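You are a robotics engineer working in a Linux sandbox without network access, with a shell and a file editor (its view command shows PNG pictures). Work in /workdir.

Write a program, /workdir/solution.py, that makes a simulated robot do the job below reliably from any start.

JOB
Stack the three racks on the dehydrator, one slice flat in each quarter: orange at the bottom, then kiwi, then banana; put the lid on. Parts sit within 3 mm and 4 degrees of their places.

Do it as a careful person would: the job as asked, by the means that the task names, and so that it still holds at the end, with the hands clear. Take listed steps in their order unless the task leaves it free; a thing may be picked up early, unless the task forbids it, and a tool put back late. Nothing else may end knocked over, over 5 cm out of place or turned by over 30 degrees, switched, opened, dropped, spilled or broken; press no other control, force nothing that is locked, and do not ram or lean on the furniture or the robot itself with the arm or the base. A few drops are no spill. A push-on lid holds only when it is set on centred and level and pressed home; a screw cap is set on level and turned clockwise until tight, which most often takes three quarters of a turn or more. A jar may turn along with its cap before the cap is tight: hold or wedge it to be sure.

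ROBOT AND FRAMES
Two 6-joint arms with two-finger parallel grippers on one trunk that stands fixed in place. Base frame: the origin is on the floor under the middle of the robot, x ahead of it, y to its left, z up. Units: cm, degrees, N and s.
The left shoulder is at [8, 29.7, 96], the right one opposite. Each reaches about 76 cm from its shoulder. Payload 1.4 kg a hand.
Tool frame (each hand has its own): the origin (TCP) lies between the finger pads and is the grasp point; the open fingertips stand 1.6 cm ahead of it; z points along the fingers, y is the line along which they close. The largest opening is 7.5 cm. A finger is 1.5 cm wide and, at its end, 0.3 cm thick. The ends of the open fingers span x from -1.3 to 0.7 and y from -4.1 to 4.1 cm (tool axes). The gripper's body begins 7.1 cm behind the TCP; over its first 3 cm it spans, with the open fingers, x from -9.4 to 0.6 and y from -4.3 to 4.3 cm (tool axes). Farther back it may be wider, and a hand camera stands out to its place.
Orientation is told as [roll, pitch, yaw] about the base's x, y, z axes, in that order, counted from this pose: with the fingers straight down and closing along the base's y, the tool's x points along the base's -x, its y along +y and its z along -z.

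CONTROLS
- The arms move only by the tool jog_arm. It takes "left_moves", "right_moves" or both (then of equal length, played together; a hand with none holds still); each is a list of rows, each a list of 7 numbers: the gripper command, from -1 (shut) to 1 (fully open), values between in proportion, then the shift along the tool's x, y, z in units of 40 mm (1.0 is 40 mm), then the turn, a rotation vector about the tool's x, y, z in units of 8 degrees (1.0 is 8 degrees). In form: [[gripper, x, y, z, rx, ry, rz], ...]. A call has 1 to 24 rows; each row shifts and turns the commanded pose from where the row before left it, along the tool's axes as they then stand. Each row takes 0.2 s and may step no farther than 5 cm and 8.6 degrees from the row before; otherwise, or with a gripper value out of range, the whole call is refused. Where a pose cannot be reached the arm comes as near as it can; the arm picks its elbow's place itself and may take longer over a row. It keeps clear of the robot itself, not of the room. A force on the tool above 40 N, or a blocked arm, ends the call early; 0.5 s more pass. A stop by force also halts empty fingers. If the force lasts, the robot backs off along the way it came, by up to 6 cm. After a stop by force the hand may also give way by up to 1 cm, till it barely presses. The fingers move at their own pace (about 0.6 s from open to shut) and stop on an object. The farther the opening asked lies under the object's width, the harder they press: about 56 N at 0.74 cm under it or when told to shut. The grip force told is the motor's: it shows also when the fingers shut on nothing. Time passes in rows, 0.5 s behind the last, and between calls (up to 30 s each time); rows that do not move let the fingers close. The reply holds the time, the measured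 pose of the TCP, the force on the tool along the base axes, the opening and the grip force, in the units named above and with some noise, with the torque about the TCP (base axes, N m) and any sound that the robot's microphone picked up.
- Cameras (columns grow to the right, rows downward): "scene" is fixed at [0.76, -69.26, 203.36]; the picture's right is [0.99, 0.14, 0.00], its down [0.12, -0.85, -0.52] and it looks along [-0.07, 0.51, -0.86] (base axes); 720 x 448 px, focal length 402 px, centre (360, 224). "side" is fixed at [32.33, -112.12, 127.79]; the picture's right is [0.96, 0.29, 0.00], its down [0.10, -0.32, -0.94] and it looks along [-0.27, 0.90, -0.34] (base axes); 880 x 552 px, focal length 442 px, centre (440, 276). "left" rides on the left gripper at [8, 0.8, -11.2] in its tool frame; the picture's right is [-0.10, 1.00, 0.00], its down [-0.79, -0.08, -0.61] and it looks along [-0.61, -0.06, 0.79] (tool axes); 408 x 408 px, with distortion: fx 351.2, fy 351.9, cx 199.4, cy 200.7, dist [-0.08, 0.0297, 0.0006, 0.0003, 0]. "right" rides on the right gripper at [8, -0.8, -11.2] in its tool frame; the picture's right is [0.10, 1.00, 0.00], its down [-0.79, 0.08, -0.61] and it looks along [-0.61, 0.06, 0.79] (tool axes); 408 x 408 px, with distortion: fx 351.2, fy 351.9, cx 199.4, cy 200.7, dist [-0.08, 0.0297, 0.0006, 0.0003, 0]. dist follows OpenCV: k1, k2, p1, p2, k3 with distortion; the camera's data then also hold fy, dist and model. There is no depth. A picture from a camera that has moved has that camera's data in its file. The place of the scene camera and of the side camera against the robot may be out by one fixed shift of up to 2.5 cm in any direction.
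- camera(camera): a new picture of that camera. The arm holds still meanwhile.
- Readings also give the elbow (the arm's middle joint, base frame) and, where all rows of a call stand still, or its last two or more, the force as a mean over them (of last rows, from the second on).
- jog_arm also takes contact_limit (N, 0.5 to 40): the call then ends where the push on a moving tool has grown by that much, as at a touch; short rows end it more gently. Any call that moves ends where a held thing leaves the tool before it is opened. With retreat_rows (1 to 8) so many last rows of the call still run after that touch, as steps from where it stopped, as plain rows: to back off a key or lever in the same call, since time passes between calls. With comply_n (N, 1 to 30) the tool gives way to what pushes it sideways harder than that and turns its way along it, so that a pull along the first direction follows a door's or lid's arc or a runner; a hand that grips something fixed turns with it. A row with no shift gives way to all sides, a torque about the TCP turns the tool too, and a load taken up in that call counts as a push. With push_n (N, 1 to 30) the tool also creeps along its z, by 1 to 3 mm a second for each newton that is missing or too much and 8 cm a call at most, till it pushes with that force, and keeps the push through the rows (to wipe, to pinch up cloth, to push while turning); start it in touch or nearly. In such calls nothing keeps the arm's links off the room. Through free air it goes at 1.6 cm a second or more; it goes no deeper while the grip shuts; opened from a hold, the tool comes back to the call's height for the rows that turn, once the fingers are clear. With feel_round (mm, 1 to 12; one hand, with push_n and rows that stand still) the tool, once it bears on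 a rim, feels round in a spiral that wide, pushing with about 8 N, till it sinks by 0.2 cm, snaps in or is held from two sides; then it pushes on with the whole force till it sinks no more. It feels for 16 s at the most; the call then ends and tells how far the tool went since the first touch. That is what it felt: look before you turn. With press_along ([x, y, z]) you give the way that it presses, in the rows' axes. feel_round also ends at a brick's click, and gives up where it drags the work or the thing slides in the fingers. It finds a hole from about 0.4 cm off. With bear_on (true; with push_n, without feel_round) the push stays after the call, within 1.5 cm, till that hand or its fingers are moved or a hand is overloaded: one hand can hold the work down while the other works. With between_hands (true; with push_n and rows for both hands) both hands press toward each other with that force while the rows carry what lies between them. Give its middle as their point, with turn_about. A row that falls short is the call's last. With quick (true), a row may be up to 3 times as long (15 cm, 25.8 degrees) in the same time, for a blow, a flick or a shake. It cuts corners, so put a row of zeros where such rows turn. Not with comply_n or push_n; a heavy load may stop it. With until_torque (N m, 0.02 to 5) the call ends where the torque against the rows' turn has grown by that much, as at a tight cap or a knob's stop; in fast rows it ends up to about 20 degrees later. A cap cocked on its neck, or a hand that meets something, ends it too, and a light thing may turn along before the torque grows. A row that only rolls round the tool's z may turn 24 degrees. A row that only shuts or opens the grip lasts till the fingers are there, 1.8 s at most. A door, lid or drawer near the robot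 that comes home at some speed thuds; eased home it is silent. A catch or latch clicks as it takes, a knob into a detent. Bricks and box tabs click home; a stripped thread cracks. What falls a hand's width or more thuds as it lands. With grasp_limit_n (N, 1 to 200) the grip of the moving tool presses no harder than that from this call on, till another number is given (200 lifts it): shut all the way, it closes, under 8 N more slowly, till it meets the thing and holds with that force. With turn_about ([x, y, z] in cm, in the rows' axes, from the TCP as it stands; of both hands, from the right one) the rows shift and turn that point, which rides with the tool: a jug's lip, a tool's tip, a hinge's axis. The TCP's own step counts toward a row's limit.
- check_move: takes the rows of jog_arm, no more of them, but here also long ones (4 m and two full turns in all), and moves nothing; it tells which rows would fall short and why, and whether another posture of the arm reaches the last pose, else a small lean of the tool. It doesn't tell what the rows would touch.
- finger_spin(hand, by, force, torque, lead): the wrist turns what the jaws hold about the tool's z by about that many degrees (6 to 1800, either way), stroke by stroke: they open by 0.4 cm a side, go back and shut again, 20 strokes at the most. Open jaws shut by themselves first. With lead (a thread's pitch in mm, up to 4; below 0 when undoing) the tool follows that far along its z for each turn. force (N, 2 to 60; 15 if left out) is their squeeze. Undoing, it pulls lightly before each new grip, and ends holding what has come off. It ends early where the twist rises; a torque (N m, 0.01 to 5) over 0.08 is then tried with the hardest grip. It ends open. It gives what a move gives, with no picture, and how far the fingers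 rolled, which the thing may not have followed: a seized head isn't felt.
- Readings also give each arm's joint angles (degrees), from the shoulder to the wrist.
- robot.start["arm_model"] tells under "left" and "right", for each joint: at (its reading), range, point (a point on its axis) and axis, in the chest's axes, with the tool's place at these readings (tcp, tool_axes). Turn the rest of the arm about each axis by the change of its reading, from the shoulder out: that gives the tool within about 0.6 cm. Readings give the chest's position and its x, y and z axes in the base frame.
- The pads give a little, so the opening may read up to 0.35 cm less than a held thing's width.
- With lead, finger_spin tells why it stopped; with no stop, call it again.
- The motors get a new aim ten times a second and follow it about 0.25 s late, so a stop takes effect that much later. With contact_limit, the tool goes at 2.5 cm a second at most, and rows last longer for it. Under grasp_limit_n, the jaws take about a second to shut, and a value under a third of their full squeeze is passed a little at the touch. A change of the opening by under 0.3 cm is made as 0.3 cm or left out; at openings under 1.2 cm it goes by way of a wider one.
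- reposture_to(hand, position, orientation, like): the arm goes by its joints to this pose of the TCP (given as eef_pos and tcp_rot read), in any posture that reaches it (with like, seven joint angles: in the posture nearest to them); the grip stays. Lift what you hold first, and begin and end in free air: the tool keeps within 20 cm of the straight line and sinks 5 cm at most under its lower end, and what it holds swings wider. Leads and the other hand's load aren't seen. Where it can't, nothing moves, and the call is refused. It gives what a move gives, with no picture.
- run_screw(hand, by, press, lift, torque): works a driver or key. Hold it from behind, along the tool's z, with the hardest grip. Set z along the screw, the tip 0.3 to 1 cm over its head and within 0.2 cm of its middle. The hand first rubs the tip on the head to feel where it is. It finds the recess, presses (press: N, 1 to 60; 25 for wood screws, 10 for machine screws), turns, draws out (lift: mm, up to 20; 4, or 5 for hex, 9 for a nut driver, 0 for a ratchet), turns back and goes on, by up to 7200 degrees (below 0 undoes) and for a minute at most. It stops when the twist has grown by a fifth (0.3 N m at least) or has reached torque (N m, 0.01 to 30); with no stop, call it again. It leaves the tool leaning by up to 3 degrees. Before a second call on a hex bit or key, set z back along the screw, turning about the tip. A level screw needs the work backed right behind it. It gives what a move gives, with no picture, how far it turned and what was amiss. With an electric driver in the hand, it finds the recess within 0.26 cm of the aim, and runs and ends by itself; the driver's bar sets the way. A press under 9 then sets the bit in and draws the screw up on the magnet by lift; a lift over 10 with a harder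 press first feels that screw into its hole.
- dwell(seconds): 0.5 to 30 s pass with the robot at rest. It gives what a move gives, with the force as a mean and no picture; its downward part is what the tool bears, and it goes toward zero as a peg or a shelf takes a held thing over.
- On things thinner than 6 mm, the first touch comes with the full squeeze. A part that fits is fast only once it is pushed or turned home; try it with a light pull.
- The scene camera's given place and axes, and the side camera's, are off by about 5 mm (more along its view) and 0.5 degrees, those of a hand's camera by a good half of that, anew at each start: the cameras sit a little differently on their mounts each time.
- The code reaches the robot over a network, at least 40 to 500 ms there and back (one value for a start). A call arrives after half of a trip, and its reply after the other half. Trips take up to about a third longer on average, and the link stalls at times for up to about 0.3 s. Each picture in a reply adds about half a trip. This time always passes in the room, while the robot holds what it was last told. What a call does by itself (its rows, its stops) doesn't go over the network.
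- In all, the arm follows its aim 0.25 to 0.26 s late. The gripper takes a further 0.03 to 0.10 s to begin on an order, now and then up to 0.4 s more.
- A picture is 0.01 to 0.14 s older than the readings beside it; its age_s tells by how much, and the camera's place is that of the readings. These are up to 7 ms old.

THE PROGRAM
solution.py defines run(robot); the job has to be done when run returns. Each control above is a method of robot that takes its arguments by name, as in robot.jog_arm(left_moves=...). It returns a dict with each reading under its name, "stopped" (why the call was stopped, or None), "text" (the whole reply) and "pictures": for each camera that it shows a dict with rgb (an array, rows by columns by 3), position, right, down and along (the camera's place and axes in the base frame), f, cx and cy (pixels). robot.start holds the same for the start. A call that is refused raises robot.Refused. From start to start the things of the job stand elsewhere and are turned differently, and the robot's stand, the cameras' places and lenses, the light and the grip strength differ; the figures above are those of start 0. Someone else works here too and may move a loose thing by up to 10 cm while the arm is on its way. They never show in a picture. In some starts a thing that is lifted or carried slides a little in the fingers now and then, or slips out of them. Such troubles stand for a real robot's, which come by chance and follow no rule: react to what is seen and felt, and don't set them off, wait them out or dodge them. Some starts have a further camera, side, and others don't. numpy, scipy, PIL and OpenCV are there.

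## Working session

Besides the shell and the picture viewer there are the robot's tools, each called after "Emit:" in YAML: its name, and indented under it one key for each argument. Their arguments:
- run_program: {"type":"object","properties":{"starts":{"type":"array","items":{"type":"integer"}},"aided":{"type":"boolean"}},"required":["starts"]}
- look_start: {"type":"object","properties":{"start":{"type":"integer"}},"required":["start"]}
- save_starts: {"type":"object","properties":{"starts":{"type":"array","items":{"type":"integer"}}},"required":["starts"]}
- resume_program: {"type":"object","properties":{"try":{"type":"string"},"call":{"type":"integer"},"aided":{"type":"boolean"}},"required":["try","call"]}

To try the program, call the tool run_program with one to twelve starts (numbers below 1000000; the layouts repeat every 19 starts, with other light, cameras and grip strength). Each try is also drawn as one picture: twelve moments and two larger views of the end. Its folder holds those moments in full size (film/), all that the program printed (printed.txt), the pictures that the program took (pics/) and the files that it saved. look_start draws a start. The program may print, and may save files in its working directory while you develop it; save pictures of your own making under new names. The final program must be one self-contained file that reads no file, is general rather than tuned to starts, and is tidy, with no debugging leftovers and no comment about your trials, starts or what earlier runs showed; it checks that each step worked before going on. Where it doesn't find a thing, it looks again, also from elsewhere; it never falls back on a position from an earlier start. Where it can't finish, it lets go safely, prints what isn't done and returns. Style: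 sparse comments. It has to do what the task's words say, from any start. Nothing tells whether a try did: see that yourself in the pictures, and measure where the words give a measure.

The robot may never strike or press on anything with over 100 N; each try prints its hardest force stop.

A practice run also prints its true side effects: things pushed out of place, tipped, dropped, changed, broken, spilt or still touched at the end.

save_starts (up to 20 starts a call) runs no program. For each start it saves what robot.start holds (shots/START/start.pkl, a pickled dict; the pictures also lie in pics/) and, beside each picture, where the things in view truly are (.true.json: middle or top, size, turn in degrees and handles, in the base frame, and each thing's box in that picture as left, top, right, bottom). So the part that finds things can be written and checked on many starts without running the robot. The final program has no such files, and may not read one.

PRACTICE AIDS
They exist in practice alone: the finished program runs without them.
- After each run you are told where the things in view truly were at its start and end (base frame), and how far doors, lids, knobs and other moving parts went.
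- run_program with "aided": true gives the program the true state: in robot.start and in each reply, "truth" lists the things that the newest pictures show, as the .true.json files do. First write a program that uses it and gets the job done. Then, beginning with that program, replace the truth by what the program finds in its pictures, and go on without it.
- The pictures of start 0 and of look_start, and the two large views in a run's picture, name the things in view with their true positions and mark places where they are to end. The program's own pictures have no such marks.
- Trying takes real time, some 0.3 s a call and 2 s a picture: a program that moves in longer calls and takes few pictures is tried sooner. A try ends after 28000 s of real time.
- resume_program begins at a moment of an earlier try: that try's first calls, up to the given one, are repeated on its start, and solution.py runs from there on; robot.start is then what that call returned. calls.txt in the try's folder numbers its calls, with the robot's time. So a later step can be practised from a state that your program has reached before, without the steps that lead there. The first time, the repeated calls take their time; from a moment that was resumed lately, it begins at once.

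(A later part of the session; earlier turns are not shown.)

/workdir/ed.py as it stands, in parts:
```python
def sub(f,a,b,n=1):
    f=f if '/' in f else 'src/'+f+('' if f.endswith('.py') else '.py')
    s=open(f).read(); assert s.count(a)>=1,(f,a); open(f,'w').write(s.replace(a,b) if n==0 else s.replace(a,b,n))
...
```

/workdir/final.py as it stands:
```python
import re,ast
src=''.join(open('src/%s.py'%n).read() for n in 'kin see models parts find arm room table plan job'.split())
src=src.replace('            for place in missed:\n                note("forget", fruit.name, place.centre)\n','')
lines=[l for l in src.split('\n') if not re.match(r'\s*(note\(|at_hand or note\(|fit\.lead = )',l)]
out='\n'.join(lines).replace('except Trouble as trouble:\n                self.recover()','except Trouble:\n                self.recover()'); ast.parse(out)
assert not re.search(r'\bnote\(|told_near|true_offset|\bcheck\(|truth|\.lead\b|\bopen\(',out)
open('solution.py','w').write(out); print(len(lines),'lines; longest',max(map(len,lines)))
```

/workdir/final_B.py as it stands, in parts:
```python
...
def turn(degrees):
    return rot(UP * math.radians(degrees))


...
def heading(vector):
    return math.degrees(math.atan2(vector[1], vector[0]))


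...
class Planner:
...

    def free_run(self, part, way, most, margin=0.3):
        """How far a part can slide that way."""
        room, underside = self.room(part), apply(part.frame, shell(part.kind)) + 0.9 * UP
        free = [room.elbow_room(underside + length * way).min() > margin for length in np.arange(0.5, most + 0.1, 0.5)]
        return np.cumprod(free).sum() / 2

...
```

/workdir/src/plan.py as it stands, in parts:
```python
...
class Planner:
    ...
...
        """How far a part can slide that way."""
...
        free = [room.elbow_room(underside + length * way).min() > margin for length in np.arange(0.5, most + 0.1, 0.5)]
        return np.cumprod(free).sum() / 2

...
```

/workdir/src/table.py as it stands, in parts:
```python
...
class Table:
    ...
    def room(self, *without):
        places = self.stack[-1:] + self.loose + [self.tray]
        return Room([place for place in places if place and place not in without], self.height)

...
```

```bash
cd /workdir && cat src/plan.py
```

```text
# ---------------------------------------------------------------- choosing how to hold a part

LEANS = np.arange(0, 58, 4)
YAWS = np.arange(0, 360, 10)
CLAW = 0.6

Move = collections.namedtuple("Move", "merit arm part target yaw lean cramped")
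Pull = collections.namedtuple("Pull", "merit arm part start end roll")


def grasp_on(kind, frame, yaw, lean):
    return frame @ grasp_pose(kind.hold * UP, yaw, lean)


def opening_for(kind, cramped):
    return kind.width + (0.6 if cramped else kind.spare)


def ease(room, arm, tool, gap, rise, runs_in=False):
    """How well a hand can work at a pose and rise from it; minus infinity where it cannot."""
    margin = min(arm.margin(tool), arm.margin(shifted(tool, rise * UP))) if arm.kin.margin(tool) > -3 else 0
    clear = (room.way_in if runs_in else room.clearance)(arm, tool, gap) if margin > 0.3 else 0
    return 0.25 * min(margin, 4) + 3 * min(clear, 1.0) if clear > 0.15 else -math.inf


def merit(room, arm, tool, *how):
    """The ease of a grasp, less for a hand that is turned aside from its arm."""
    aside = abs(wrap(heading(tool[:3, 1]) - 90 - heading(tool[:3, 3] - arm.kin.foot)))
    return ease(room, arm, tool, *how) - aside / 100 if aside <= 75 else -math.inf


def best(moves):
    return max((move for move in moves if move), key=lambda move: move.merit, default=None)


class Target:
    """Where a part is to go, told from the thing that will bear it."""

    def __init__(self, kind, support, local, exact=True):
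        self.kind, self.support, self.local, self.exact = kind, support, local, exact
        self.hover = Rack.top + 1.2 if isinstance(kind, Fruit) else 2.4
        self.opening = opening_for(kind, isinstance(kind, Fruit))

    @property
    def frame(self):
        return self.support.frame @ self.local

    @property
    def centre(self):
        return self.frame[:3, 3]

    def place(self):
        return Place(self.kind, self.frame, self.support.height + self.local[2, 3])


class Planner:
    """Rates the ways to take parts to targets while nothing moves, as if the parts that are `gone` had left."""

    def __init__(self, table, *gone, cramped=False):
        self.table, self.room, self.cramped = table, functools.partial(table.room, *gone), cramped
        self.merits = functools.lru_cache(maxsize=None)(self.merits)

    def merits(self, arm, where, without):
        """For each lean and yaw, how well a part can be taken from its place or put down at a target."""
        cramped = self.cramped and isinstance(where, Place)
        if isinstance(where, Target):
            gap, rise, face = where.opening, where.hover, UP
        else:
            gap, rise, face = opening_for(where.kind, cramped), 1.5, where.seen[:3, 2]
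        tools = [grasp_on(where.kind, where.frame, yaw, lean) for lean in LEANS for yaw in YAWS]
        room, whole = self.room(without, cramped and self.table.tray), self.room(without)
        worths = np.array([merit(room, arm, tool, gap, rise, isinstance(where, Place)) for tool in tools])
        for k in np.flatnonzero(np.isfinite(worths)):
            askew = max(abs(tools[k][:3, 1] @ face) - 0.04, 0)
            worths[k] += (cramped and 6 * min(whole.clearance(arm, tools[k], gap), 0.5)) - 10 * askew - self.qualms(tools[k])
        return worths.reshape(len(LEANS), -1)

    def qualms(self, tool):
        """What speaks against a pose for being like those that have failed."""
        return sum(2 * max(1 - np.dot(distance(tool, failed), (1 / 4, 1 / 50)), 0) for failed in self.table.mishaps)

    def is_free(self, target, part, margin=0.2):
        points = apply(target.frame, shell(part.kind) + UP * (0.3 if isinstance(part.kind, Fruit) else 1.0))
        return self.room(part).distances(points).min() > margin

    def move(self, part, target):
        """The best grasp, by either hand, that serves both to pick a part up and to put it down."""
        round_part, moves = isinstance(part.kind, Fruit), []
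        fold = 1 if round_part else len(YAWS) // 4
        cost = abs(LEANS - 12) / 30 + np.maximum(LEANS - 28, 0) / 10 * target.exact
        for arm in self.table.arms if self.is_free(target, part) else ():
            picks = self.merits(arm, part, part if round_part else None)
            if np.isfinite(picks).any():
                puts = self.merits(arm, target, part if apart(part.centre, target.centre) < 25 - 15 * round_part else None)
                puts = np.tile(puts.reshape(len(LEANS), -1, fold).max(axis=1), len(YAWS) // fold)
                total = picks + puts - cost[:, None]
                if target.exact:
                    # A flat grasp is unsteady, so it is kept for a dehydrator that cannot be reached otherwise.
                    needed = LEANS[np.isfinite(puts).any(axis=1).argmax()] * (target.support.kind is Base)
                    total[LEANS > max(needed, 42)] = -math.inf
                row, column = np.unravel_index(total.argmax(), total.shape)
                moves.append(Move(total[row, column], arm, part, target, YAWS[column], LEANS[row], self.cramped))
        return best(move for move in moves if np.isfinite(move.merit))

    def relay(self, part, stops, targets):
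        """The first leg of the best way to any of the targets by way of a stop."""
        moves, then = [], Planner(self.table, part)
        for stop in stops:
            first, rested = self.move(part, stop), stop.place()
            second = first and best(then.move(rested, target) for target in targets)
            moves.append(second and first._replace(merit=min(first.merit + 2, second.merit) - 1))
        return best(moves)

    def make_way(self, laid, waiting, targets):
        """The best move of a laid slice on to a target, so that a waiting one can have its place."""
        moves = []
        for place, part in laid.items():
            first, then = best(self.move(part, target) for target in targets), Planner(self.table, part)
            second = first and best(then.move(other, place) for other in waiting)
            moves.append(second and first._replace(merit=min(first.merit, second.merit)))
        return best(moves)

    def free_run(self, part, way, most, margin=0.3, shoving=None):
        """How far a part can slide that way."""
        room, underside = self.room(part, shoving), apply(part.frame, shell(part.kind)) + 0.9 * UP
        free = [room.elbow_room(underside + length * way).min() > margin for length in np.arange(0.5, most + 0.1, 0.5)]
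        return np.cumprod(free).sum() / 2

    @staticmethod
    def hooks(arm, part, way):
        """Where fingertips can draw a part along: worth, point, lean, roll and the idle travel."""
        if part.kind is Rack:
            wall = 8.6 / np.abs(way @ part.frame[:3, :2]).max()
            for lean, inside, depth in itertools.product((28, 36, 44, 50, 55), (1.4, 2, 2.6, 3.2, 3.8), (1.2, 2.0)):
                idle = inside - (depth - 0.3) * math.tan(math.radians(lean))
                yield depth - lean / 30 - idle, part.centre + (wall - inside) * way + (Rack.top - depth) * UP, lean, 0, idle
        else:
            # Fingertips that lean any flatter slide over the lid; a hand on its side reaches a little farther.
            for inside in (0.8, 1.3, 2):
                points = apply(part.frame, square_marks(HALF - inside, 0, 1, span=8.3 - inside, count=7)[:, :3])
                point = min(points, key=lambda point: apart(point, arm.kin.foot))
                for lean, roll in itertools.product((28, 33, 37, 40, 42), (0, -90, 90)):
                    yield inside - (lean / 38) ** 6 - abs(roll) / 60, point, lean, roll, 0.8

    def pull(self, part, wanted):
        """The best way to draw a part closer by about that shift, the lid by its top, a rack by its near wall."""
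        arm, pulls = self.table.nearer_arm(part.centre), []
        room, others = self.room(), self.room(part)
        for aside, (margin, shove) in itertools.product(range(-70, 71, 10), ((1.8, 0), (0.3, 0), (0.3, 2))):
            way = turn(heading(wanted) + aside)[:, 0]
            length = min(self.free_run(part, way, np.linalg.norm(wanted), margin) + shove,
                         self.free_run(part, way, np.linalg.norm(wanted), margin, self.table.tray))
            last_resort = 6 * (abs(aside) > 40) + 5 * shove
            for worth, point, lean, roll, idle in self.hooks(arm, part, way) if length >= 1 else ():
                yaw, gain, roll = heading(point - arm.kin.foot), length * math.cos(math.radians(aside)), pose(turn(roll))
                start = grasp_pose(point, yaw, lean) @ roll
                end = grasp_pose(point + (length + idle) * way, yaw, max(lean - 1.5 * gain, 28) if part.kind is Lid else lean) @ roll
                worth += margin + gain / 2 + min(ease(room, arm, start, CLAW, 2), ease(others, arm, end, CLAW, 0))
                pulls.append(Pull(worth - last_resort - self.qualms(start), arm, part, start, end, roll))
        return best(pull for pull in pulls if np.isfinite(pull.merit))
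```

```bash
cd /workdir && cat src/job.py
```

```text
# ---------------------------------------------------------------- handling the parts

LAYERS = (Rack, None), (Rack, ORANGE), (Rack, KIWI), (Lid, BANANA)


class Job(Table):
    SEATS = {Base: 0.87, Rack: 3.3}
    PLAY = 0.1

    def __init__(self, robot):
        super().__init__(robot)
        self.bays, self.filled, self.tolerance = [], set(), dict.fromkeys(FRUITS, 0.18)
        self.drag, self.just_checked = np.zeros(3), False

    # -- picking up

    def glimpse(self, part, view):
        """Whether a picture shows a part; what it shows is taken in."""
        before = part.sighting
        if isinstance(part.kind, Fruit):
            self.observe(view, part.centre.copy(), 12, keep=part)
        else:
            fit = self.sight(part, view, 11)
            if fit:
                self.update(part, fit)
        return part.sighting is not None and part.sighting is not before

    def revisit(self, part, arm):
        """Looks for a part from farther off, and forgets it if it is not there."""
        for away, turned in ((22, 0), (28, 25), (20, -25)):
            self.face(arm, part.centre, away, turned=turned)
            if self.glimpse(part, arm.look()):
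                return True
        self.forget(part)
        self.hints.append((part.kind, part.centre))
        return False

    def review(self, parts, within):
        """Looks again at parts that cannot be moved, and at the slices that may only seem to be in their way."""
        near = [other for other in self.slices() if other not in parts and not self.over_stack(other.centre)
                and any(apart(other.centre, part.centre) < within for part in parts)]
        for part in parts + near:
            if part in self.loose:
                self.revisit(part, self.nearer_arm(part.centre))

    def forget(self, part):
        self.calibration.release(part)
        self.loose = [place for place in self.loose if place is not part]

    def approach(self, arm, part, hover, opening):
        """Goes to a pose near a part and makes sure that the part is still where it was."""
        planned, tray, arm.opening = part.frame.copy(), copy.copy(self.tray), opening
        self.go(arm, hover)
        at_hand = self.glimpse(part, arm.look())
        found = at_hand or self.revisit(part, arm)
        at_hand or note("unseen", part.kind.name)
        (far, angle), soft = distance(planned, part.frame), isinstance(part.kind, Fruit)
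        if not found or far > (2.2 if soft else 1.0) or angle > 6:
            if soft and tray and apart(tray.centre, self.tray.centre) < 0.8 and not self.over_stack(planned[:3, 3]):
                self.review_tray()
            raise Trouble(f"the {part.kind.name} lies elsewhere")
        if not at_hand or far > 1.0:
            arm.opening = opening
            self.go(arm, part.frame @ inv(planned) @ hover)
            self.glimpse(part, arm.look())

    def close_on(self, arm, kind):
        if not isinstance(kind, Fruit):
            # Jaws that start to shut from close by meet the part gently.
            arm.grip(kind.width + kind.ease, Arm.UNLIMITED)
            arm.grip(kind.width - kind.bite, kind.squeeze)
            return arm.holds()
        for deeper in (0, 0.12):
            arm.pinch(kind.width + kind.ease - deeper)
            if arm.holds():
                return True
            arm.grip(kind.width + 0.8)
        return False

    def take(self, move):
        arm, part, kind, opening = move.arm, move.part, move.part.kind, opening_for(move.part.kind, move.cramped)
        grasp = grasp_on(kind, np.eye(4), move.yaw, move.lean)
        self.mishaps.append(part.frame @ grasp)
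        self.approach(arm, part, backed(part.frame @ grasp, RUN_IN), opening)
        frame = part.likely if arm.margin(part.likely @ grasp) > 0.1 else part.frame.copy()
        goal = frame @ grasp
        note("seen", kind.name, twist_between(part.frame, part.seen), check(part.seen, kind))
        if self.room(part, move.cramped and self.tray).way_in(arm, part.frame @ grasp, opening) < 0.07 or arm.margin(goal) < 0.05:
            raise Trouble(f"the hand cannot get at the {kind.name}")
        if self.room(part).clearance(arm, part.frame @ grasp, opening) < 0:
            # Close to the rim of the tray, only the upper edge of a slice can be gripped.
            goal = shifted(goal, (-0.5 - kind.hold) * UP)
        arm.reach(backed(goal, 1.8), 0.2)
        arm.reach(goal, 0.12, step=0.6)
        note("at grasp", twist_between(arm.tool, goal), "lag", arm.lag, "F", arm.reply[f"{arm.hand}_ft_force"])
        held = inv(arm.tool) @ frame @ pose(turn(move.yaw if isinstance(kind, Fruit) else 0))
        held[1, 3] -= apply(held, kind.hold * UP)[1]
        arm.held = part, held
        if not self.close_on(arm, kind):
            arm.held = None
            arm.grip(max(opening, arm.gap + 0.3))
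            arm.move(backed(goal, 4))
            raise Trouble(f"the fingers missed the {kind.name}")
        if not isinstance(kind, Fruit) and part.height == kind.origin and tilt(part.frame) < 3:
            self.bays.append(Place(kind, part.frame))
        self.forget(part)
        if arm.move(shifted(goal, 1.5 * UP), step=0.8) and (not arm.holds() or arm.move(shifted(goal, 1.5 * UP))):
            raise Trouble(f"the {kind.name} could not be lifted")
        if not arm.holds():
            self.measure_load(arm, arm.look())

    # -- putting down

    def measure_load(self, arm, view):
        """Finds how the part now sits in the fingers."""
        part, held = arm.held
        guess, soft = arm.tool @ held, isinstance(part.kind, Fruit)
        if soft:
            fit = part.kind.measure(view, guess, arm.gap)
        else:
            fit = part.kind.measure(view, guess)
            fit = fit and fit.turned_toward(heading(guess[:3, 0]), part.kind.period)
        off = distance(guess, fit.frame)[0] if fit else math.inf
        note("load", *((fit.share, fit.count, twist_between(guess, fit.frame)) if fit else ("none",)), check(fit.frame if fit else guess, part.kind), arm.reply[f"{arm.hand}_grasp_force"])
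        if not (soft and off < 1 or arm.holds()):
            raise Trouble(f"the {part.kind.name} slipped out")
        if off < 2:
            seen = arm.mount @ fit.local
            if soft:
                # A slice's distance from the camera is less sure than its bearing, and it swings level as it is set down.
                ray = seen[:3, 3] - arm.mount[:3, 3]
                ray /= np.linalg.norm(ray)
                seen = shifted(seen, -0.5 * ray * np.clip((seen - held)[:3, 3] @ ray, -0.3, 0.3))
                seen = pose(held[:3, :3], seen[:3, 3] + (held - seen)[:3, 2] * 0.4 * (distance(seen, held)[1] > 5))
            arm.held = part, seen

    def put_yaw(self, arm, target):
        room, held = self.room(), inv(arm.held[1])
        yaws = range(0, 360, 5 if isinstance(target.kind, Fruit) else 90)
        worth, yaw = max((merit(room, arm, target.frame @ pose(turn(yaw)) @ held, target.opening, target.hover), yaw) for yaw in yaws)
        if not np.isfinite(worth):
            raise Trouble(f"the {target.kind.name} cannot be put down as it is held")
        return pose(turn(yaw))

    def put(self, arm, target):
        spin = self.put_yaw(arm, target)
        (self.lay if isinstance(target.kind, Fruit) else self.seat)(arm, target, spin)
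        part, held = arm.held
        part.height, part.sighting, part.in_rack, part.fixes = target.place().height, None, None, 0
        part.put(arm.tool @ held)
        if isinstance(part.kind, Fruit):
            part.put(pose(None, target.centre))
            part.in_rack = target.local[:3, 3] if target.exact else None
        self.loose.append(part)
        arm.held = None
        arm.grip(target.opening)
        arm.move(shifted(arm.tool, (target.hover + 0.5) * UP), step=1.5, rest=1)

    def lay(self, arm, target, spin):
        part, frame = arm.held[0], target.frame
        hover = shifted(frame @ spin @ inv(arm.held[1]), target.hover * UP)
        # The hand keeps on in one direction, so that the play of its joints is the same for the picture and the laying.
        bearing = heading(target.centre - arm.kin.foot)
        lead = turn(bearing) @ [-0.6, math.copysign(0.8, wrap(heading(part.centre - arm.kin.foot) - bearing)), 0]
        self.go(arm, shifted(hover, (2.5 * lead + UP) * target.exact))
        arm.move(shifted(hover, lead * target.exact), step=0.6, rest=1)
        view = arm.look()
        self.measure_load(arm, view)
        view.hide_slice(part.kind, arm.tool @ arm.held[1])
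        before = target.centre
        shown = self.observe(view, before, 10)
        if shown and target.exact:
            frame = levelled(self.top.seen @ target.local)
        note("rack", frame is not target.frame and twist_between(target.frame, frame))
        if apart(before, target.centre) > 1 or not Planner(self).is_free(target, part, 0):
            raise Trouble(f"the place for the {part.kind.name} has changed")
        goal = frame @ spin @ inv(arm.held[1])
        arm.reach(shifted(goal, (target.hover - 0.5) * UP), 0.3, step=0.6)
        arm.reach(shifted(goal, 0.7 * UP), 0.15)
        arm.reach(shifted(goal, 0.15 * UP), 0.1, step=0.4)
        for _ in range(2 if target.exact else 0):
            miss = self.sight_over(arm, target)
            shown = shown or miss.any() or self.just_checked
            if not shown:
                self.top.sighting = None
                raise Trouble("the rack does not show")
            if not 0.08 < np.linalg.norm(miss) < 0.7:
                break
            goal = shifted(goal, (arm.tool - goal)[:3, 3] * [1, 1, 0] - miss)
            arm.reach(shifted(goal, 0.15 * UP), 0.06)
        note("at put", twist_between(arm.tool, goal), "F", arm.reply[f"{arm.hand}_ft_force"], told_near(arm.tool @ arm.held[1], target.kind))

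    def sight_over(self, arm, target):
        """How far a held slice is to the side of its place, if one picture shows both."""
        view = arm.look()
        self.measure_load(arm, view)
        held = arm.tool @ arm.held[1]
        view.hide_slice(target.kind, held)
        rack = self.sight(self.top, view, 0)
        note("low", rack and rack.count, rack and (held - rack.frame @ target.local)[:3, 3] * 10)
        return (held - rack.frame @ target.local)[:3, 3] * [1, 1, 0] if rack else np.zeros(3)

    def seat(self, arm, target, spin):
        self.go(arm, shifted(target.frame @ spin @ inv(arm.held[1]), target.hover * UP))
        self.measure_load(arm, arm.look())
        goal = target.frame @ spin @ inv(arm.held[1])
        arm.reach(shifted(goal, 1.3 * UP), 0.12)
        for limit in (6, 12, 18):
            if not arm.move(shifted(goal, 0.2 * UP), step=0.25, rest=1, contact_limit=limit):
                break
        if target.exact and arm.tool[2, 3] < goal[2, 3] + 0.45:
            arm.reach(shifted(goal, 0.2 * UP), 0.08)
        note("lower", twist_between(goal, arm.tool), arm.tool[2, 3] - goal[2, 3], "F", arm.reply[f"{arm.hand}_ft_force"])
        # The soft arm slides outward as it bears down.
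        press = turn(heading(target.centre - arm.kin.foot)) @ [-0.07, 0, -0.1 if target.exact else -0.4]
        arm.move(shifted(goal, press), step=0.2, rest=1, contact_limit=6)
        note("lower", twist_between(goal, arm.tool), arm.tool[2, 3] - goal[2, 3], "F", arm.reply[f"{arm.hand}_ft_force"])
        self.measure_load(arm, arm.look())
        if target.exact and not self.sits(arm.tool @ arm.held[1], target.frame):
            raise Trouble(f"the {target.kind.name} did not go down")
        if target.exact and self.top.kind is Base:
            self.draw_base(arm)

    def draw_base(self, arm):
        """Slides the dehydrator closer, by the rack just set on it, no farther than its far quarters call for."""
        base = self.top
        for _ in range(3):
            shifts = [self.inward(point, 59.7, 0, 12) for point in apply(base.frame, Rack.quarters)]
            wanted = max(shifts, key=np.linalg.norm)
            ways = [turn(heading(sum(shifts)) + aside)[:, 0] for aside in range(-45, 46, 5)]
            shift = max((way * Planner(self).free_run(base, way, 1.08 * np.linalg.norm(wanted) + 0.15) for way in ways),
                        key=lambda shift: shift @ sum(shifts))
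            if np.linalg.norm(shift) < 0.9:
                return
            note("PULL base", shift, base.centre, told_near(base.frame, Base))
            start = arm.tool
            arm.haul(shift)
            self.calibration.release(base)
            base.sighting, base.frame = None, shifted(base.frame, (arm.tool - start)[:3, 3] * [1, 1, 0])
            self.drag = turn(base.yaw) @ np.clip(turn(-base.yaw) @ shift, -self.PLAY, self.PLAY)
            self.measure_load(arm, arm.look())
            note("drawn", base.centre, told_near(base.frame, Base))

    def carry(self, move):
        note("MOVE", move.part.kind.name, move.arm.hand, move.merit, "lean", move.lean, move.part.centre, "to", move.target.centre, "cramped" * move.cramped, move.target.exact)
        self.take(move)
        self.put(move.arm, move.target)
        self.mishaps.pop()

    def recover(self):
        """Frees the hands after a step that failed."""
        for arm in self.arms:
            if arm.held and arm.holds():
                part = arm.held[0]
                try:
                    arm.move(shifted(arm.tool, 2 * UP))
                    self.put(arm, Target(part.kind, part, np.eye(4), exact=False))
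                except Trouble:
                    if arm.holds():
                        arm.move(pose(arm.tool[:3, :3], [*arm.tool[:2, 3], self.height + 1.5]), step=0.5, contact_limit=8)
            if arm.held:
                note("lost", arm.held[0].kind.name, arm.tool[:3, 3])
                self.lose(arm)
            for _ in range(3):
                if self.room().clearance(arm, arm.tool) < 2:
                    arm.rise(2.5)

    def lose(self, arm):
        """Notes where a part may have fallen; a large one counts as lying right below until it has been looked for."""
        part, frame = arm.held[0], levelled(arm.tool @ arm.held[1])
        self.hints += [(part.kind, point) for point in np.linspace(part.centre, frame[:3, 3], 4)]
        arm.held = None
        arm.grip(arm.gap + 1.5)
        if not isinstance(part.kind, Fruit):
            while self.room().distances(apply(frame, shell(part.kind)) + 0.8 * UP).min() > 1:
                frame = shifted(frame, -0.2 * UP)
            self.loose.append(Place(part.kind, frame))

    def persist(self, step):
        """Repeats a step until it says that its work is done."""
        failures = 0
        for _ in range(45):
            try:
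                if step():
                    return
                failures = 0
            except Trouble as trouble:
                note("TROUBLE", trouble)
                self.recover()
                failures += 1
                if failures == 9:
                    raise
        raise Trouble("too many tries failed")

    def account_for(self, kind, count, least):
        """Looks where parts were lost while some of a kind are missing, and everywhere if too few are left."""
        for part in self.all(kind):
            if not part.sighting and not isinstance(kind, Fruit):
                self.revisit(part, self.nearer_arm(part.centre))
        points = {tuple(np.round(point[:2] / 8)): point for lost, point in self.hints if lost is kind}
        self.hints = [hint for hint in self.hints if hint[0] is not kind]
        for (away, turned), point in itertools.product(((26, 0), (32, 30), (26, -30)), reversed(points.values())):
            if len(self.all(kind)) < count:
                point = np.array([*point[:2], self.top.centre[2] if self.over_stack(point) else self.height + 1])
                arm = self.nearer_arm(point)
                self.face(arm, point, away, turned=turned)
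                if isinstance(kind, Fruit):
                    self.observe(arm.look(), point, 18)
                else:
                    self.find_fallen(kind, arm.look(), point)
        self.search(kind, least)
        if len(self.all(kind)) < least:
            raise Trouble(f"no {kind.name} was found")

    # -- the racks and the lid

    def draw_closer(self, pull):
        arm, part, planned = pull.arm, pull.part, pull.part.centre.copy()
        note("PULL", part.kind.name, part.centre, (pull.end - pull.start)[:3, 3], tilt(pose(pull.start[:3, :3] @ FINGERS_DOWN)), pull.roll[1, 0])
        self.mishaps.append(pull.start)
        self.approach(arm, part, shifted(backed(pull.start, 3), 3 * UP), CLAW)
        start, end = (shifted(tool, part.likely[:3, 3] - planned) for tool in (pull.start, pull.end))
        way = (end - start)[:3, 3] * [1, 1, 0] / apart(start[:3, 3], end[:3, 3])
        if part.kind is not Lid:
            arm.reach(shifted(start, 2.2 * UP), 0.3)
            arm.reach(start, 0.2)
            arm.move(end, step=0.8, rest=1, contact_limit=20)
        else:
            press = inv(pull.roll) @ pose(rot([0, math.radians(4), 0]), [1.9, 0, 0.3]) @ pull.roll
            arm.reach(shifted(start, 0.5 * UP), 0.2)
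            arm.move(start, start @ press, end @ press, step=0.5, rest=1)
        note("pulled", arm.tool[:3, 3] - start[:3, 3], arm.reply[f"{arm.hand}_ft_force"])
        self.calibration.release(part)
        part.sighting, part.frame = None, shifted(part.frame, (arm.tool - start)[:3, 3] * [0.9, 0.9, 0])
        free = shifted(arm.tool, -0.6 * way * (part.kind is not Lid))
        arm.move(free, shifted(free, 3.5 * UP), step=1.5)
        if self.revisit(part, arm) and (part.centre - planned) @ way < 0.5:
            raise Trouble(f"the {part.kind.name} did not come closer")
        self.mishaps.pop()
        note("drawn", part.centre - planned)

    def inward(self, point, easy, least, most):
        """The shift that brings a point within `easy` of the nearer arm."""
        foot = self.nearer_arm(point).kin.foot
        return turn(heading(foot - point))[:, 0] * np.clip(apart(foot, point) - easy, least, most)

    def sits(self, frame, seat):
        """Whether a part in this pose has sunk into its seat all round."""
        rim = apply(inv(seat) @ frame, circle(HALF, 0, 4))
        note("sits", rim.mean(axis=0), rim[:, 2], told_near(frame, Rack), told_near(self.stack[0].frame, Base))
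        return rim[:, 2].max() < 0.45 and np.linalg.norm(rim.mean(axis=0)) < 0.7

    def toward_axis(self):
        """A small shift from the middle of the top rack that keeps the stack plumb over the dehydrator."""
        lowest = next((place for place in self.stack if place.sighting), self.top)
        offset = apply(inv(self.top.frame), lowest.centre - self.drag * (lowest.kind is Rack)) * [1, 1, 0]
        return np.clip(offset, -0.17, 0.17) * (np.linalg.norm(offset) < 0.6)

    def add(self, kind, fruit):
        """One step toward the next rack or the lid, over a rack that is full of a fruit. True once it sits."""
        count = 4 - len(self.stack) if kind is Rack else 1
        self.account_for(kind, count, 0)
        if not any(self.over_stack(part.centre, 14) for part in self.all(kind)):
            if not fruit:
                self.check_top()
            elif not self.fill(fruit):
                return False
        self.account_for(kind, count, 1)
        rise = self.SEATS[self.top.kind] + kind.origin - Rack.origin
        seat, planner = Target(kind, self.top, pose(None, rise * UP + self.toward_axis())), Planner(self)
        parts = sorted(self.all(kind), key=lambda part: apart(self.left.kin.foot, part.centre))
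        for part in parts:
            if self.over_stack(part.centre, 14):
                part.height = seat.place().height
                if not self.revisit(part, self.left):
                    return False
                if self.sits(part.seen, self.top.seen @ seat.local):
                    self.loose = [place for place in self.loose if not self.over_stack(place.centre)]
                    self.stack.append(part)
                    return True
                parts = [part]
                break
        stops = [Target(kind, bay, pose(None, UP * (kind.origin - bay.height)), exact=False) for bay in self.bays]
        if self.tray and kind is Lid:
            play = np.maximum(Tray.half - HALF - 2, 0)
            stops += [Target(kind, self.tray, pose(None, [*share * play, kind.origin + Tray.floor]), exact=False) for share in (-1, 0, 1)]
        if self.over_stack(parts[0].centre, 14):
            move = planner.relay(parts[0], stops, [seat]) or planner.move(parts[0], seat)
        else:
            move = best(planner.move(part, seat) for part in parts)
            if not move and kind is Lid:
                move = planner.relay(parts[0], stops, [seat])
        if not move and not any(np.isfinite(planner.merits(arm, seat, None)).any() for arm in self.arms):
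            raise Trouble(f"the {Base.name} is out of reach")
        if not move or move.merit < 3.5 and apart(move.arm.kin.foot, move.part.centre) > 66:
            easy = 56 if kind is Rack else 62
            move = best([move, *(planner.pull(part, self.inward(part.centre, easy, 5.5, 17.5)) for part in parts)])
        if not move:
            self.review(parts, 22)
            raise Trouble(f"the {kind.name} is out of reach")
        if isinstance(move, Pull):
            self.draw_closer(move)
        else:
            self.carry(move)
            if move.target is not seat:
                self.revisit(move.part, self.nearer_arm(move.part.centre))
        return False

    # -- the slices

    def stops(self, fruit, support, spots, spacing):
        """Those spots on a support that are free and lie best for both arms, as places to hand a slice over."""
        points = apply(support.frame, spots)

        def distances(point):
            return np.linalg.norm((points - point)[:, :2], axis=1)

        cost = sum(np.maximum(distances(arm.kin.foot) - easy, 0) ** 2 for arm, easy in ((self.left, 45), (self.right, 56)))
        cost[self.room(support).elbow_room(points - fruit.origin * UP) < fruit.radius + spacing / 2] = math.inf
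        stops = []
        while len(stops) < 6 and np.isfinite(cost).any():
            stops.append(Target(fruit, support, pose(None, spots[cost.argmin()]), exact=False))
            cost[distances(stops[-1].centre) < spacing] = math.inf
        return stops

    def tray_stops(self, fruit):
        spans = [np.linspace(-half, half, round(4 * half)) for half in Tray.half - fruit.radius - 1.4]
        spots = np.array([[x, y, Tray.floor + fruit.origin] for x in spans[0] for y in spans[1]])
        return self.stops(fruit, self.tray, spots, 2) if self.tray else []

    def table_stops(self, fruit):
        """The table is sure to lie between the things that have stood on it."""
        feet = [apply(place.frame, shell(place.kind)) for place in (self.top, self.tray, *self.bays) if place]
        hull = cv2.convexHull(np.vstack(feet)[:, :2].astype(np.float32))
        spots = [[x, y, fruit.origin] for x in range(15, 70) for y in range(-35, 36)
                 if cv2.pointPolygonTest(hull, (x, y), True) > fruit.radius]
        return self.stops(fruit, Place(Tray, pose(None, self.height * UP)), np.array(spots), 3)

    def fill(self, fruit):
        """One step toward a full top rack. True once each quarter has its slice, flat in its middle."""
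        middles = Rack.quarters + fruit.origin * UP + self.toward_axis() / 2
        quarters = [Target(fruit, self.top, pose(None, middle)) for middle in middles]

        def laid(within):
            return {quarter: part for quarter in quarters for part in self.all(fruit)
                    if np.linalg.norm(part.centre - quarter.centre) < within and tilt(part.seen) < 6}

        def anew(part, quarter):
            """A slice that is laid again tends to err as before, so it is aimed a little the other way."""
            miss = apply(inv(quarter.frame), part.centre) * [1, 1, 0]
            return Target(fruit, self.top, shifted(quarter.local, -0.35 * miss * (np.linalg.norm(miss) < 0.35)))

        self.filled.discard(fruit)
        self.just_checked = not self.top.sighting
        if self.just_checked:
            self.check_top()
        self.account_for(fruit, 4, min(len(laid(1.0)) + 1, 4))
        done = laid(1.0)
        if len(done) == 4:
            self.check_top()
            note("FINAL", *[(part.centre - quarter.centre)[:2] * 10 for quarter, part in laid(1.0).items()])
            if len(self.all(fruit)) < 4:
                return False
            done = laid(self.tolerance[fruit])
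            if len(done) == 4:
                self.filled.add(fruit)
                self.tolerance[fruit] = max(self.tolerance[fruit], 0.25)
                return True
            self.tolerance[fruit] = min(self.tolerance[fruit] + 0.015, 0.3)
        planner = Planner(self)
        empty = [quarter for quarter in quarters if quarter not in done]
        parts = [part for part in self.all(fruit) if part not in done.values()]
        strays = [part for part in parts if self.over_stack(part.centre)]
        if strays:
            move = best(planner.move(part, anew(part, quarter)) for part in strays for quarter in empty)
        else:
            moves = [[planner.move(part, quarter) for quarter in empty] for part in parts]
            scores = np.array([[move.merit if move else -5 for move in row] for row in moves]).reshape(len(parts), len(empty))
            move = best(moves[i][j] for i, j in zip(*optimize.linear_sum_assignment(-scores)))
        for enough, find_stops, planner in ((3, self.tray_stops, planner), (2.4, self.table_stops, planner),
                                            (-5, self.tray_stops, Planner(self, cramped=True))):
            if not move or move.merit < enough and not strays:
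                stops = find_stops(fruit)
                move = best([move, *(planner.relay(part, stops, empty) for part in strays or parts)])
        move = move or Planner(self).make_way(done, parts, empty)
        if not move:
            self.review(parts, 6)
            raise Trouble(f"no {fruit.name} slice can be brought to its quarter")
        self.carry(move)
        if not self.glimpse(move.part, move.arm.look()):
            note("unseen after put")
            self.revisit(move.part, move.arm)
        note("laid", (move.part.centre - move.target.centre) * 10, "true", true_offset(move.part.frame, fruit), move.part.fixes)
        return False

    # -- the whole job

    def do(self):
        self.persist(self.survey)
        for kind, fruit in LAYERS:
            self.persist(functools.partial(self.add, kind, fruit))

    def undone(self):
        for kind, fruit in LAYERS[max(len(self.stack) - 1, 0):]:
            if fruit and fruit not in self.filled:
                yield f"the {fruit.name} slices"
            yield f"the {kind.name} over the {fruit.name if fruit else Base.name}"

    def withdraw(self):
        for arm in self.arms:
            self.park(arm)
        return True


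def run(robot):
    job = Job(robot)
    try:
        job.do()
    except Trouble as trouble:
        print(f"Stopped because {trouble}. Not done: {', '.join(job.undone())}.")
    try:
        job.persist(job.withdraw)
    except Trouble as trouble:
        print(f"The arms are not parked because {trouble}.")
```

```bash
cd /workdir && cat ed.py && python3 - <<'E'
from ed import *
sub('plan','def free_run(self, part, way, most, margin=0.3, shoving=None):','def free_run(self, part, way, most, margin=0.3):')
sub('plan','self.room(part, shoving), apply','self.room(part), apply')
sub('plan','''        for aside, (margin, shove) in itertools.product(range(-70, 71, 10), ((1.8, 0), (0.3, 0), (0.3, 2))):
            way = turn(heading(wanted) + aside)[:, 0]
            length = min(self.free_run(part, way, np.linalg.norm(wanted), margin) + shove,
                         self.free_run(part, way, np.linalg.norm(wanted), margin, self.table.tray))
            last_resort = 6 * (abs(aside) > 40) + 5 * shove
''','''        for aside, margin in itertools.product(range(-70, 71, 10), (1.8, 0.3)):
            way, last_resort = turn(heading(wanted) + aside)[:, 0], 6 * (abs(aside) > 40)
            length = self.free_run(part, way, np.linalg.norm(wanted), margin)
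''')
E
python3 final.py && python3 lint.py; cat src/table.py
```

```text
def sub(f,a,b,n=1):
    f=f if '/' in f else 'src/'+f+('' if f.endswith('.py') else '.py')
    s=open(f).read(); assert s.count(a)>=1,(f,a); open(f,'w').write(s.replace(a,b) if n==0 else s.replace(a,b,n))
def cut(f,a,b,new):
    f='src/'+f+'.py'; s=open(f).read(); i=s.index(a); j=s.index(b,i) if b else len(s); open(f,'w').write(s[:i]+new+s[j:])
2295 lines; longest 138
undefined set()
attrs {('kind', 'astype')}
unused []


# ---------------------------------------------------------------- knowing where things are

class Table:
    """What the robot knows about the table, and the looking that keeps it up to date."""

    USUAL_HEIGHTS = (74, 78, 70, 82, 66)
    INNER, NEAR, FAR = np.array([[20, 23.5, -10], [29, 25, 0], [47, 23, 17]])
    SEARCH_SHIFTS = (12, -12, -30, 20, 6, -6, -18)

    def __init__(self, robot):
        self.left, self.right = self.arms = [Arm(robot, hand) for hand in ("left", "right")]
        self.calibration = Calibration(self.arms, float(self.USUAL_HEIGHTS[0]))
        self.stack, self.loose, self.hints, self.mishaps, self.tray = [], [], [], [], None
        self.shots = {arm: [(robot.start["pictures"][arm.hand], arm.read, arm.gap)] for arm in self.arms}
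        self.searches = 0
        self.given_mounts = {arm: arm.mount for arm in self.arms}
        for arm in self.arms:
            self.find_mount(arm)

    @property
    def height(self):
        return self.calibration.table

    @property
    def top(self):
        return self.stack[-1]

    def all(self, kind):
        return [place for place in self.loose if place.kind is kind]

    def slices(self):
        return [place for place in self.loose if isinstance(place.kind, Fruit)]

    def room(self, *without):
        places = self.stack[-1:] + self.loose + [self.tray]
        return Room([place for place in places if place and place not in without], self.height)

    def over_stack(self, point, half=HALF):
        return np.abs(apply(inv(self.top.frame), point)[:2]).max() < half

    def find_mount(self, arm):
        mount, share = find_mount([shot[0] for shot in self.shots[arm]], self.given_mounts[arm], Arm.OPEN)
        note("mount", arm.hand, share, mount[:3, 3] - self.given_mounts[arm][:3, 3])
        if share > 0.4:
            arm.mount = mount

    # -- moving about

    def station(self, arm, swivel, out, up, lean):
        return pose(turn(swivel), arm.kin.foot * [1, 1, 0]) @ tool_pose((out, 0, self.height + up), 0, lean)

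    def park(self, arm):
        goal = self.station(arm, 50 if arm is self.left else -50, 27, 25, 0)
        if distance(arm.tool, goal)[0] > 4:
            self.travel(arm, self.room().route(arm, goal))

    def travel(self, arm, path):
        """Follows a route, feeling its way where it passes close to things."""
        room, arm.lag = self.room(), np.zeros(6)
        grip = {} if arm.held else {"grasp_limit_n": Arm.UNLIMITED}
        for tight, stretch in itertools.groupby(path, lambda tool: room.clearance(arm, tool) < 1.5):
            if arm.move(*stretch, step=3.3, rest=1, **grip, **({"contact_limit": 20} if tight else {})):
                raise Trouble(f"the {arm.hand} arm was stopped on its way")
        arm.aim = between(arm.aim, arm.read, 0.3)

    def go(self, arm, goal):
        path = self.room().route(arm, goal)
        self.park(self.right if arm is self.left else self.left)
        self.travel(arm, path)

    def face(self, arm, point, away, **how):
        """Brings a hand's camera to look at a point."""
        room, arm.opening = self.room(), Arm.OPEN
        for tool in itertools.islice(room.viewpoints(arm, point, away, **how), 6):
            try:
                path = room.route(arm, tool)
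            except Trouble:
                continue
            self.park(self.right if arm is self.left else self.left)
            return self.travel(arm, path)
        raise Trouble(f"the {arm.hand} camera finds no view")

    def nearer_arm(self, point):
        return min(self.arms, key=lambda arm: apart(arm.kin.foot, point))

    # -- measuring the square parts

    def sight(self, place, view, within=3.0):
        """Measures a part near where it is thought to be."""
        def guesses():
            yield place.seen
            for _, frame in spot(place.kind, view, place.centre, within)[:4]:
                yield frame

        view = copy.copy(view)
        for other in self.slices():
            if apart(other.centre, place.centre) < 13 and other.centre[2] > place.centre[2]:
                view.hide_slice(other.kind, other.seen)
        others = [other for other in self.all(place.kind) + self.stack if other is not place and other.kind is place.kind]
        for guess in guesses():
            fit = place.kind.measure(view, guess)
            if (fit and abs(fit.frame[2, 3] - place.centre[2]) < (7 if place.kind is Base else 2.5)
                    and all(np.linalg.norm((other.centre - fit.frame[:3, 3]) / [5, 5, 1.6]) > 1 for other in others)):
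                return fit.turned_toward(place.yaw, 90)
        return None

    def learn(self, place, fit):
        place.sighting = fit.view.arm, fit.view.read, fit.local
        self.calibration.add(place, fit)
        self.arrange_slices()

    def update(self, place, fit):
        """Takes in a sighting of a part that may lie on something else."""
        astray = self.tray and place.height == place.kind.origin and apart(self.tray.centre, fit.frame[:3, 3]) < Tray.half[0]
        if tilt(fit.frame) < 3 and -0.8 < fit.frame[2, 3] - self.height - place.height < 0.5 and not astray:
            return self.learn(place, fit)
        self.calibration.release(place)
        place.sighting, place.frame = (fit.view.arm, fit.view.read, fit.local), fit.frame
        note("askew", place.kind.name, fit.frame[:3, 3], tilt(fit.frame))

    def find_fallen(self, kind, view, point):
        """Looks round a point for a part that lies on the table or on anything else."""
        for height in (0, 2, 4.5, self.top.height + self.top.kind.top):
            place = Place(kind, pose(None, [*point[:2], self.height + height + kind.origin]))
            fit = self.sight(place, view, 15)
            if fit:
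                self.loose.append(place)
                return self.update(place, fit)

    def observe(self, view, centre, half, keep=None):
        """Updates the slices round a point and what they lie on. Gives the fit of the top of the stack, if any."""
        fit = self.over_stack(centre) and self.sight(self.top, view, 11)
        if fit:
            self.learn(self.top, fit)
        else:
            self.trace_tray(view)
        self.notice_slices(view, centre, half, keep=keep, rack=fit)
        return fit

    def check_top(self):
        """Measures the top of the stack, from elsewhere too until it and each slice in it have shown."""
        before, fit = {place: place.fixes for place in self.slices()}, None
        for away, turned, slant in ((24, 0, 0), (30, 25, 10), (20, -25, 15), (26, -10, -10)):
            self.face(self.left, self.top.centre, away, turned=turned, slant=slant)
            fit = self.observe(self.left.look(), self.top.centre, HALF + 2) or fit
            unseen = [place for place in self.slices() if self.over_stack(place.centre) and place.fixes <= before.get(place, 0)]
            if fit and not unseen:
                return
        if not fit:
            raise Trouble(f"the {self.top.kind.name} on top cannot be seen")
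        note("forget unseen", *(place.centre for place in unseen))
        self.loose = [place for place in self.loose if place not in unseen]

    # -- the first survey

    def sweep(self, arm, swivels, ring):
        arm.opening = Arm.OPEN
        for swivel in swivels:
            self.go(arm, self.station(arm, swivel, *ring))
            self.shots[arm].append(arm.shoot())
            yield arm.view(*self.shots[arm][-1])

    def spread(self, view, height):
        """The middle of the patch of table that a picture shows."""
        return np.array([*(view.frame[:3, 3] + 30 * view.frame[:3, 2])[:2], self.height + height])

    def find_base(self):
        views = itertools.chain((arm.view(*self.shots[arm][0]) for arm in self.arms),
                                self.sweep(self.left, (-25, 0, 25, 50, -50), (33, 25, 8)),
                                self.sweep(self.right, (25, 0, -25), (33, 25, 8)))
        for view in views:
            for height in self.USUAL_HEIGHTS:
                centre = self.spread(view, Base.origin + height - self.height)
                for _, guess in spot(Base, view, centre, 28, least=0.45)[:2]:
                    fit = Base.measure(view, guess)
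                    if fit and tilt(fit.frame) < 12:
                        self.calibration.table = fit.frame[2, 3] - Base.origin
                        self.stack = [Place(Base, fit.frame)]
                        return self.learn(self.stack[0], fit)
        raise Trouble("the dehydrator was not found")

    def calibrate(self, arm, count):
        base, good = self.stack[0], 0
        for away, turned, slant in ((27, 0, 0), (22, 35, 10), (30, -35, 20), (20, 0, 25), (32, 15, 0), (25, -15, 30)):
            self.face(arm, base.centre, away, turned=turned, slant=slant)
            self.shots[arm].append(arm.shoot())
            fit = self.sight(base, arm.view(*self.shots[arm][-1]), 11)
            note("base", arm.hand, *((fit.share, fit.count, twist_between(base.frame, fit.frame)) if fit else ()))
            if fit:
                good += 1
                arm.cast = arm.cast * Base.cast(fit) ** (count / 4 / good)
                self.learn(base, fit)
            if good == count:
                break
        if not good:
            raise Trouble(f"the {arm.hand} camera cannot measure the dehydrator")
        self.find_mount(arm)
        self.calibration.solve()

    def is_free(self, point):
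        """Whether a square part could stand there, within reach and clear of the known ones."""
        squares = [place for place in self.stack[-1:] + self.loose if not isinstance(place.kind, Fruit)]
        return (apart(self.nearer_arm(point).kin.foot, point) < 88
                and all(apart(place.centre, point) > 16 for place in squares))

    def gather(self, kind, views):
        """Finds parts of a kind in wide views. Gives the points that these leave in doubt, the likeliest first."""
        fits, doubtful = [], []
        for view in views:
            for score, guess in spot(kind, view, self.spread(view, kind.origin + 0.1), 30, least=0.33)[:4]:
                fit = self.is_free(guess[:3, 3]) and kind.measure(view, guess)
                if fit and tilt(fit.frame) < 6 and abs(fit.frame[2, 3] - guess[2, 3]) < 2.5:
                    fits.append(fit)
                else:
                    doubtful.append((score, guess[:3, 3]))
        for fit in sorted(fits, key=lambda fit: -fit.count * fit.share):
            if self.is_free(fit.frame[:3, 3]):
                note("found", kind.name, fit.share, fit.count, fit.frame[:3, 3], tilt(fit.frame))
                self.loose.append(Place(kind, fit.frame))
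                self.learn(self.loose[-1], fit)
        return [point for _, point in sorted(doubtful, key=lambda entry: -entry[0])]

    def collect(self, kind, count, views):
        """Gathers parts from wide views, and looks straight at doubtful points while some are missing."""
        tried = []
        for point in self.gather(kind, views):
            if len(self.all(kind)) < count and len(tried) < 5 and self.is_free(point) and all(apart(point, t) > 6 for t in tried):
                tried.append(point)
                arm = self.nearer_arm(point)
                share = np.clip((apart(arm.kin.foot, point) - 38) / 25, 0, 1.25)
                note("doubt", kind.name, point)
                self.gather(kind, self.sweep(arm, [heading(point - arm.kin.foot)], self.NEAR + share * (self.FAR - self.NEAR)))

    def scan(self, arm, shift=0):
        swivels = (np.arange(-25, 80, 25) if arm is self.left else np.arange(25, -30, -25)) + shift
        return [*self.sweep(arm, swivels, self.FAR), *self.sweep(arm, swivels[::-1], self.NEAR)]

    def search(self, kind, count):
        """Sweeps the table again, from other places than before, until enough parts of a kind are known."""
        for arm in self.arms * 2:
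            if len(self.all(kind)) >= count:
                return
            shift = self.SEARCH_SHIFTS[self.searches % len(self.SEARCH_SHIFTS)]
            self.searches += 1
            note("search", kind.name, arm.hand, shift)
            views = self.scan(arm, shift)
            if isinstance(kind, Fruit):
                for view in itertools.chain(views, self.sweep(arm, np.arange(-50, 51, 25) + shift / 3, self.INNER)):
                    self.notice_slices(view, self.spread(view, 0), 26, forget=False)
            else:
                self.collect(kind, count, views)

    def survey(self):
        self.find_base()
        for arm, count in zip(itertools.cycle(self.arms), (4, 4, 1, 2, 2, 2, 2)):
            if not self.calibration.ties_arms(self.top):
                self.calibrate(arm, count)
        self.collect(Rack, 3, self.scan(self.left))
        self.collect(Lid, 1, self.scan(self.right) + [self.left.view(*shot) for shot in self.shots[self.left]])
        views = [arm.view(*shot) for arm in self.arms for shot in self.shots[arm]]
        self.find_tray(views)
        for view in views:
            self.notice_slices(view, self.spread(view, 0), 26, forget=False)
        return True

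    # -- the tray and the slices

    def find_tray(self, views):
        frame = spot_tray(views, np.array([*self.top.centre[:2], self.height]), 60)
        if frame is not None:
            self.tray = Place(Tray, frame)
            for view in views:
                self.trace_tray(view, laden=False)
            note("tray", self.tray.centre, self.tray.yaw, twist_between(frame, self.tray.frame))

    def on_tray(self, tray):
        return [place for place in self.slices() if (abs(apply(inv(tray.frame), place.centre)) < [*Tray.half, 4]).all()]

    def trace_tray(self, view, laden=True):
        """Measures the tray near where it is thought to be; the slices on it go along with a large correction."""
        if not self.tray:
            return
        self.tray.frame[2, 3] = self.height
        fit = Tray.measure(view, self.tray.frame)
        if fit:
            for place in self.on_tray(self.tray) if laden and apart(fit.frame[:3, 3], self.tray.centre) > 0.8 else ():
                place.sighting = None
                place.put(fit.frame @ inv(self.tray.frame) @ place.frame)
            self.tray.put(fit.frame)

    def review_tray(self):
        """Finds the tray and what lies on it anew."""
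        former, views = self.tray, []
        for point in apply(former.frame, [[x, 0, 1] for x in (-13, 13, 0)]):
            arm = self.nearer_arm(former.centre)
            self.face(arm, point, 32)
            views.append(arm.look())
        self.find_tray(views)
        if apart(former.centre, self.tray.centre) > 1:
            self.loose = [place for place in self.loose if place not in self.on_tray(former)]
        for view in views:
            self.notice_slices(view, self.tray.centre, 22)

    def arrange_slices(self):
        for place in self.slices():
            if place.in_rack is None:
                place.frame[:3, 3] = *place.seen[:2, 3], self.height + place.height
            else:
                place.frame[:3, 3] = apply(self.top.frame, place.in_rack)

    def slices_in(self, fruit, view, centre, half):
        """Measures the slices of a fruit on the table, the tray and the top rack. Gives their fits and heights."""
        eye, room, guesses, found = view.frame[:3, 3], Room([self.top], self.height), [], []
        in_rack = self.top.kind is Rack and self.over_stack(centre, HALF + half)
        for floor in (Tray.floor, self.top.height) if in_rack else (Tray.floor,):
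            for _, guess in spot_slices(fruit, view, np.array([*centre[:2], self.height + floor + fruit.origin]), half):
                around = view.colours(apply(guess, circle(fruit.radius + 1.0, -fruit.origin)))
                bare = floor == Tray.floor and Tray.colour(around / 255).sum() < 0.25 * len(around)
                if self.over_stack(guess[:3, 3]) == (floor > Tray.floor):
                    guesses.append(shifted(guess, -UP * floor * bare))
        for guess in guesses + [place.frame.copy() for place in self.all(fruit) if view.shows(place.centre[None])]:
            point, away = guess[:3, 3], np.linalg.norm(guess[:3, 3] - eye)
            if away > 48 or room.hides(eye, point) or any(apart(point, other) < 1.4 * fruit.radius for other in found):
                continue
            fit = fruit.measure(view, guess)
            rise = fit.frame[2, 3] - point[2] if fit else math.inf
            if abs(rise) < 2.5:
                found.append(fit.frame[:3, 3])
                propped = away < 30 and rise > (0 if tilt(fit.frame) > 6 else 0.035 * away)
                yield fit, point[2] - self.height + rise * propped

    def must_show(self, place, view):
        """Whether a slice could not be missed in a picture."""
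        eye, radius = view.frame[:3, 3], place.kind.radius
        away = np.linalg.norm(eye - place.centre)
        return (away < min(40, 2.1 * (eye[2] - place.centre[2])) and view.shows(apply(place.frame, circle(radius + 0.5, 0)))
                and not Room([self.top], self.height).hides(eye, place.centre, 0.6 * radius))

    def part_of_larger(self, place):
        """Whether what looks like a slice overlaps a larger one."""
        return any(place.kind.radius < other.kind.radius and apart(place.centre, other.centre) < other.kind.radius + 1.2
                   for other in self.slices())

    def notice_slices(self, view, centre, half, forget=True, keep=None, rack=None):
        """Updates the loose slices from a picture; `rack` is the fit of the top rack in it."""
        for fruit in FRUITS:
            missed = [place for place in self.all(fruit) if forget and place is not keep and place.in_rack is None
                      and abs(place.centre - centre)[:2].max() < half - 1 and self.must_show(place, view)]
            for fit, height in self.slices_in(fruit, view, centre, half):
                point = np.array([*fit.frame[:2, 3], self.height + height])
                twins = [place for place in self.all(fruit) if np.linalg.norm(place.centre - point) < 1.4 * fruit.radius]
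                place = twins[0] if twins else Place(fruit, pose(None, point))
                if not twins:
                    if self.part_of_larger(place):
                        continue
                    self.loose.append(place)
                if forget or not place.sighting or np.linalg.norm(fit.eye) < np.linalg.norm(place.sighting[2][:3, 3]):
                    place.sighting, place.height = (view.arm, view.read, fit.local), height
                if rack and self.over_stack(point):
                    place.fix(on_ray(rack.eye, (inv(rack.local) @ fit.local)[:3, 3], height - self.top.height + 0.025))
                elif not twins or apart(point, place.centre) > 0.6:
                    place.in_rack = None
                missed = [other for other in missed if other is not place]
            for place in missed:
                note("forget", fruit.name, place.centre)
            self.hints += [(fruit, place.centre) for place in missed]
            self.loose = [place for place in self.loose if place not in missed]
        self.arrange_slices()
```

```bash
cd /workdir && cp solution.py final_C.py && rm -rf src_048 && cp -r src src_048 && grep -n "astype" solution.py | head -5 && python3 -c "import solution" && head -30 solution.py
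```

```text
171:    return cv2.GaussianBlur(image.astype(np.float32), (0, 0), spread, borderType=cv2.BORDER_CONSTANT)
175:    return cv2.filter2D(image, -1, kernel.astype(np.float32), borderType=cv2.BORDER_CONSTANT)
207:        grid = pixels.reshape(len(pixels), -1, 2).astype(np.float32)
215:        view.rgb = (np.atleast_3d(channels) * np.ones(3)).astype(np.float32)
241:        hull = cv2.convexHull(np.round(self.pixels(points)).astype(np.int32))
import collections
import copy
import functools
import itertools
import math

import cv2
import numpy as np
from scipy import ndimage, optimize
from scipy.spatial.transform import Rotation

UP = np.array([0.0, 0.0, 1.0])
FINGERS_DOWN = np.diag([-1.0, 1.0, -1.0])


# ---------------------------------------------------------------- geometry

def rot(vector):
    return cv2.Rodrigues(np.asarray(vector, float).reshape(3, 1))[0]


def rotvec(matrix):
    return Rotation.from_matrix(matrix).as_rotvec()


def turn(degrees):
    return rot(UP * math.radians(degrees))


def pose(rotation=None, position=(0, 0, 0)):
```

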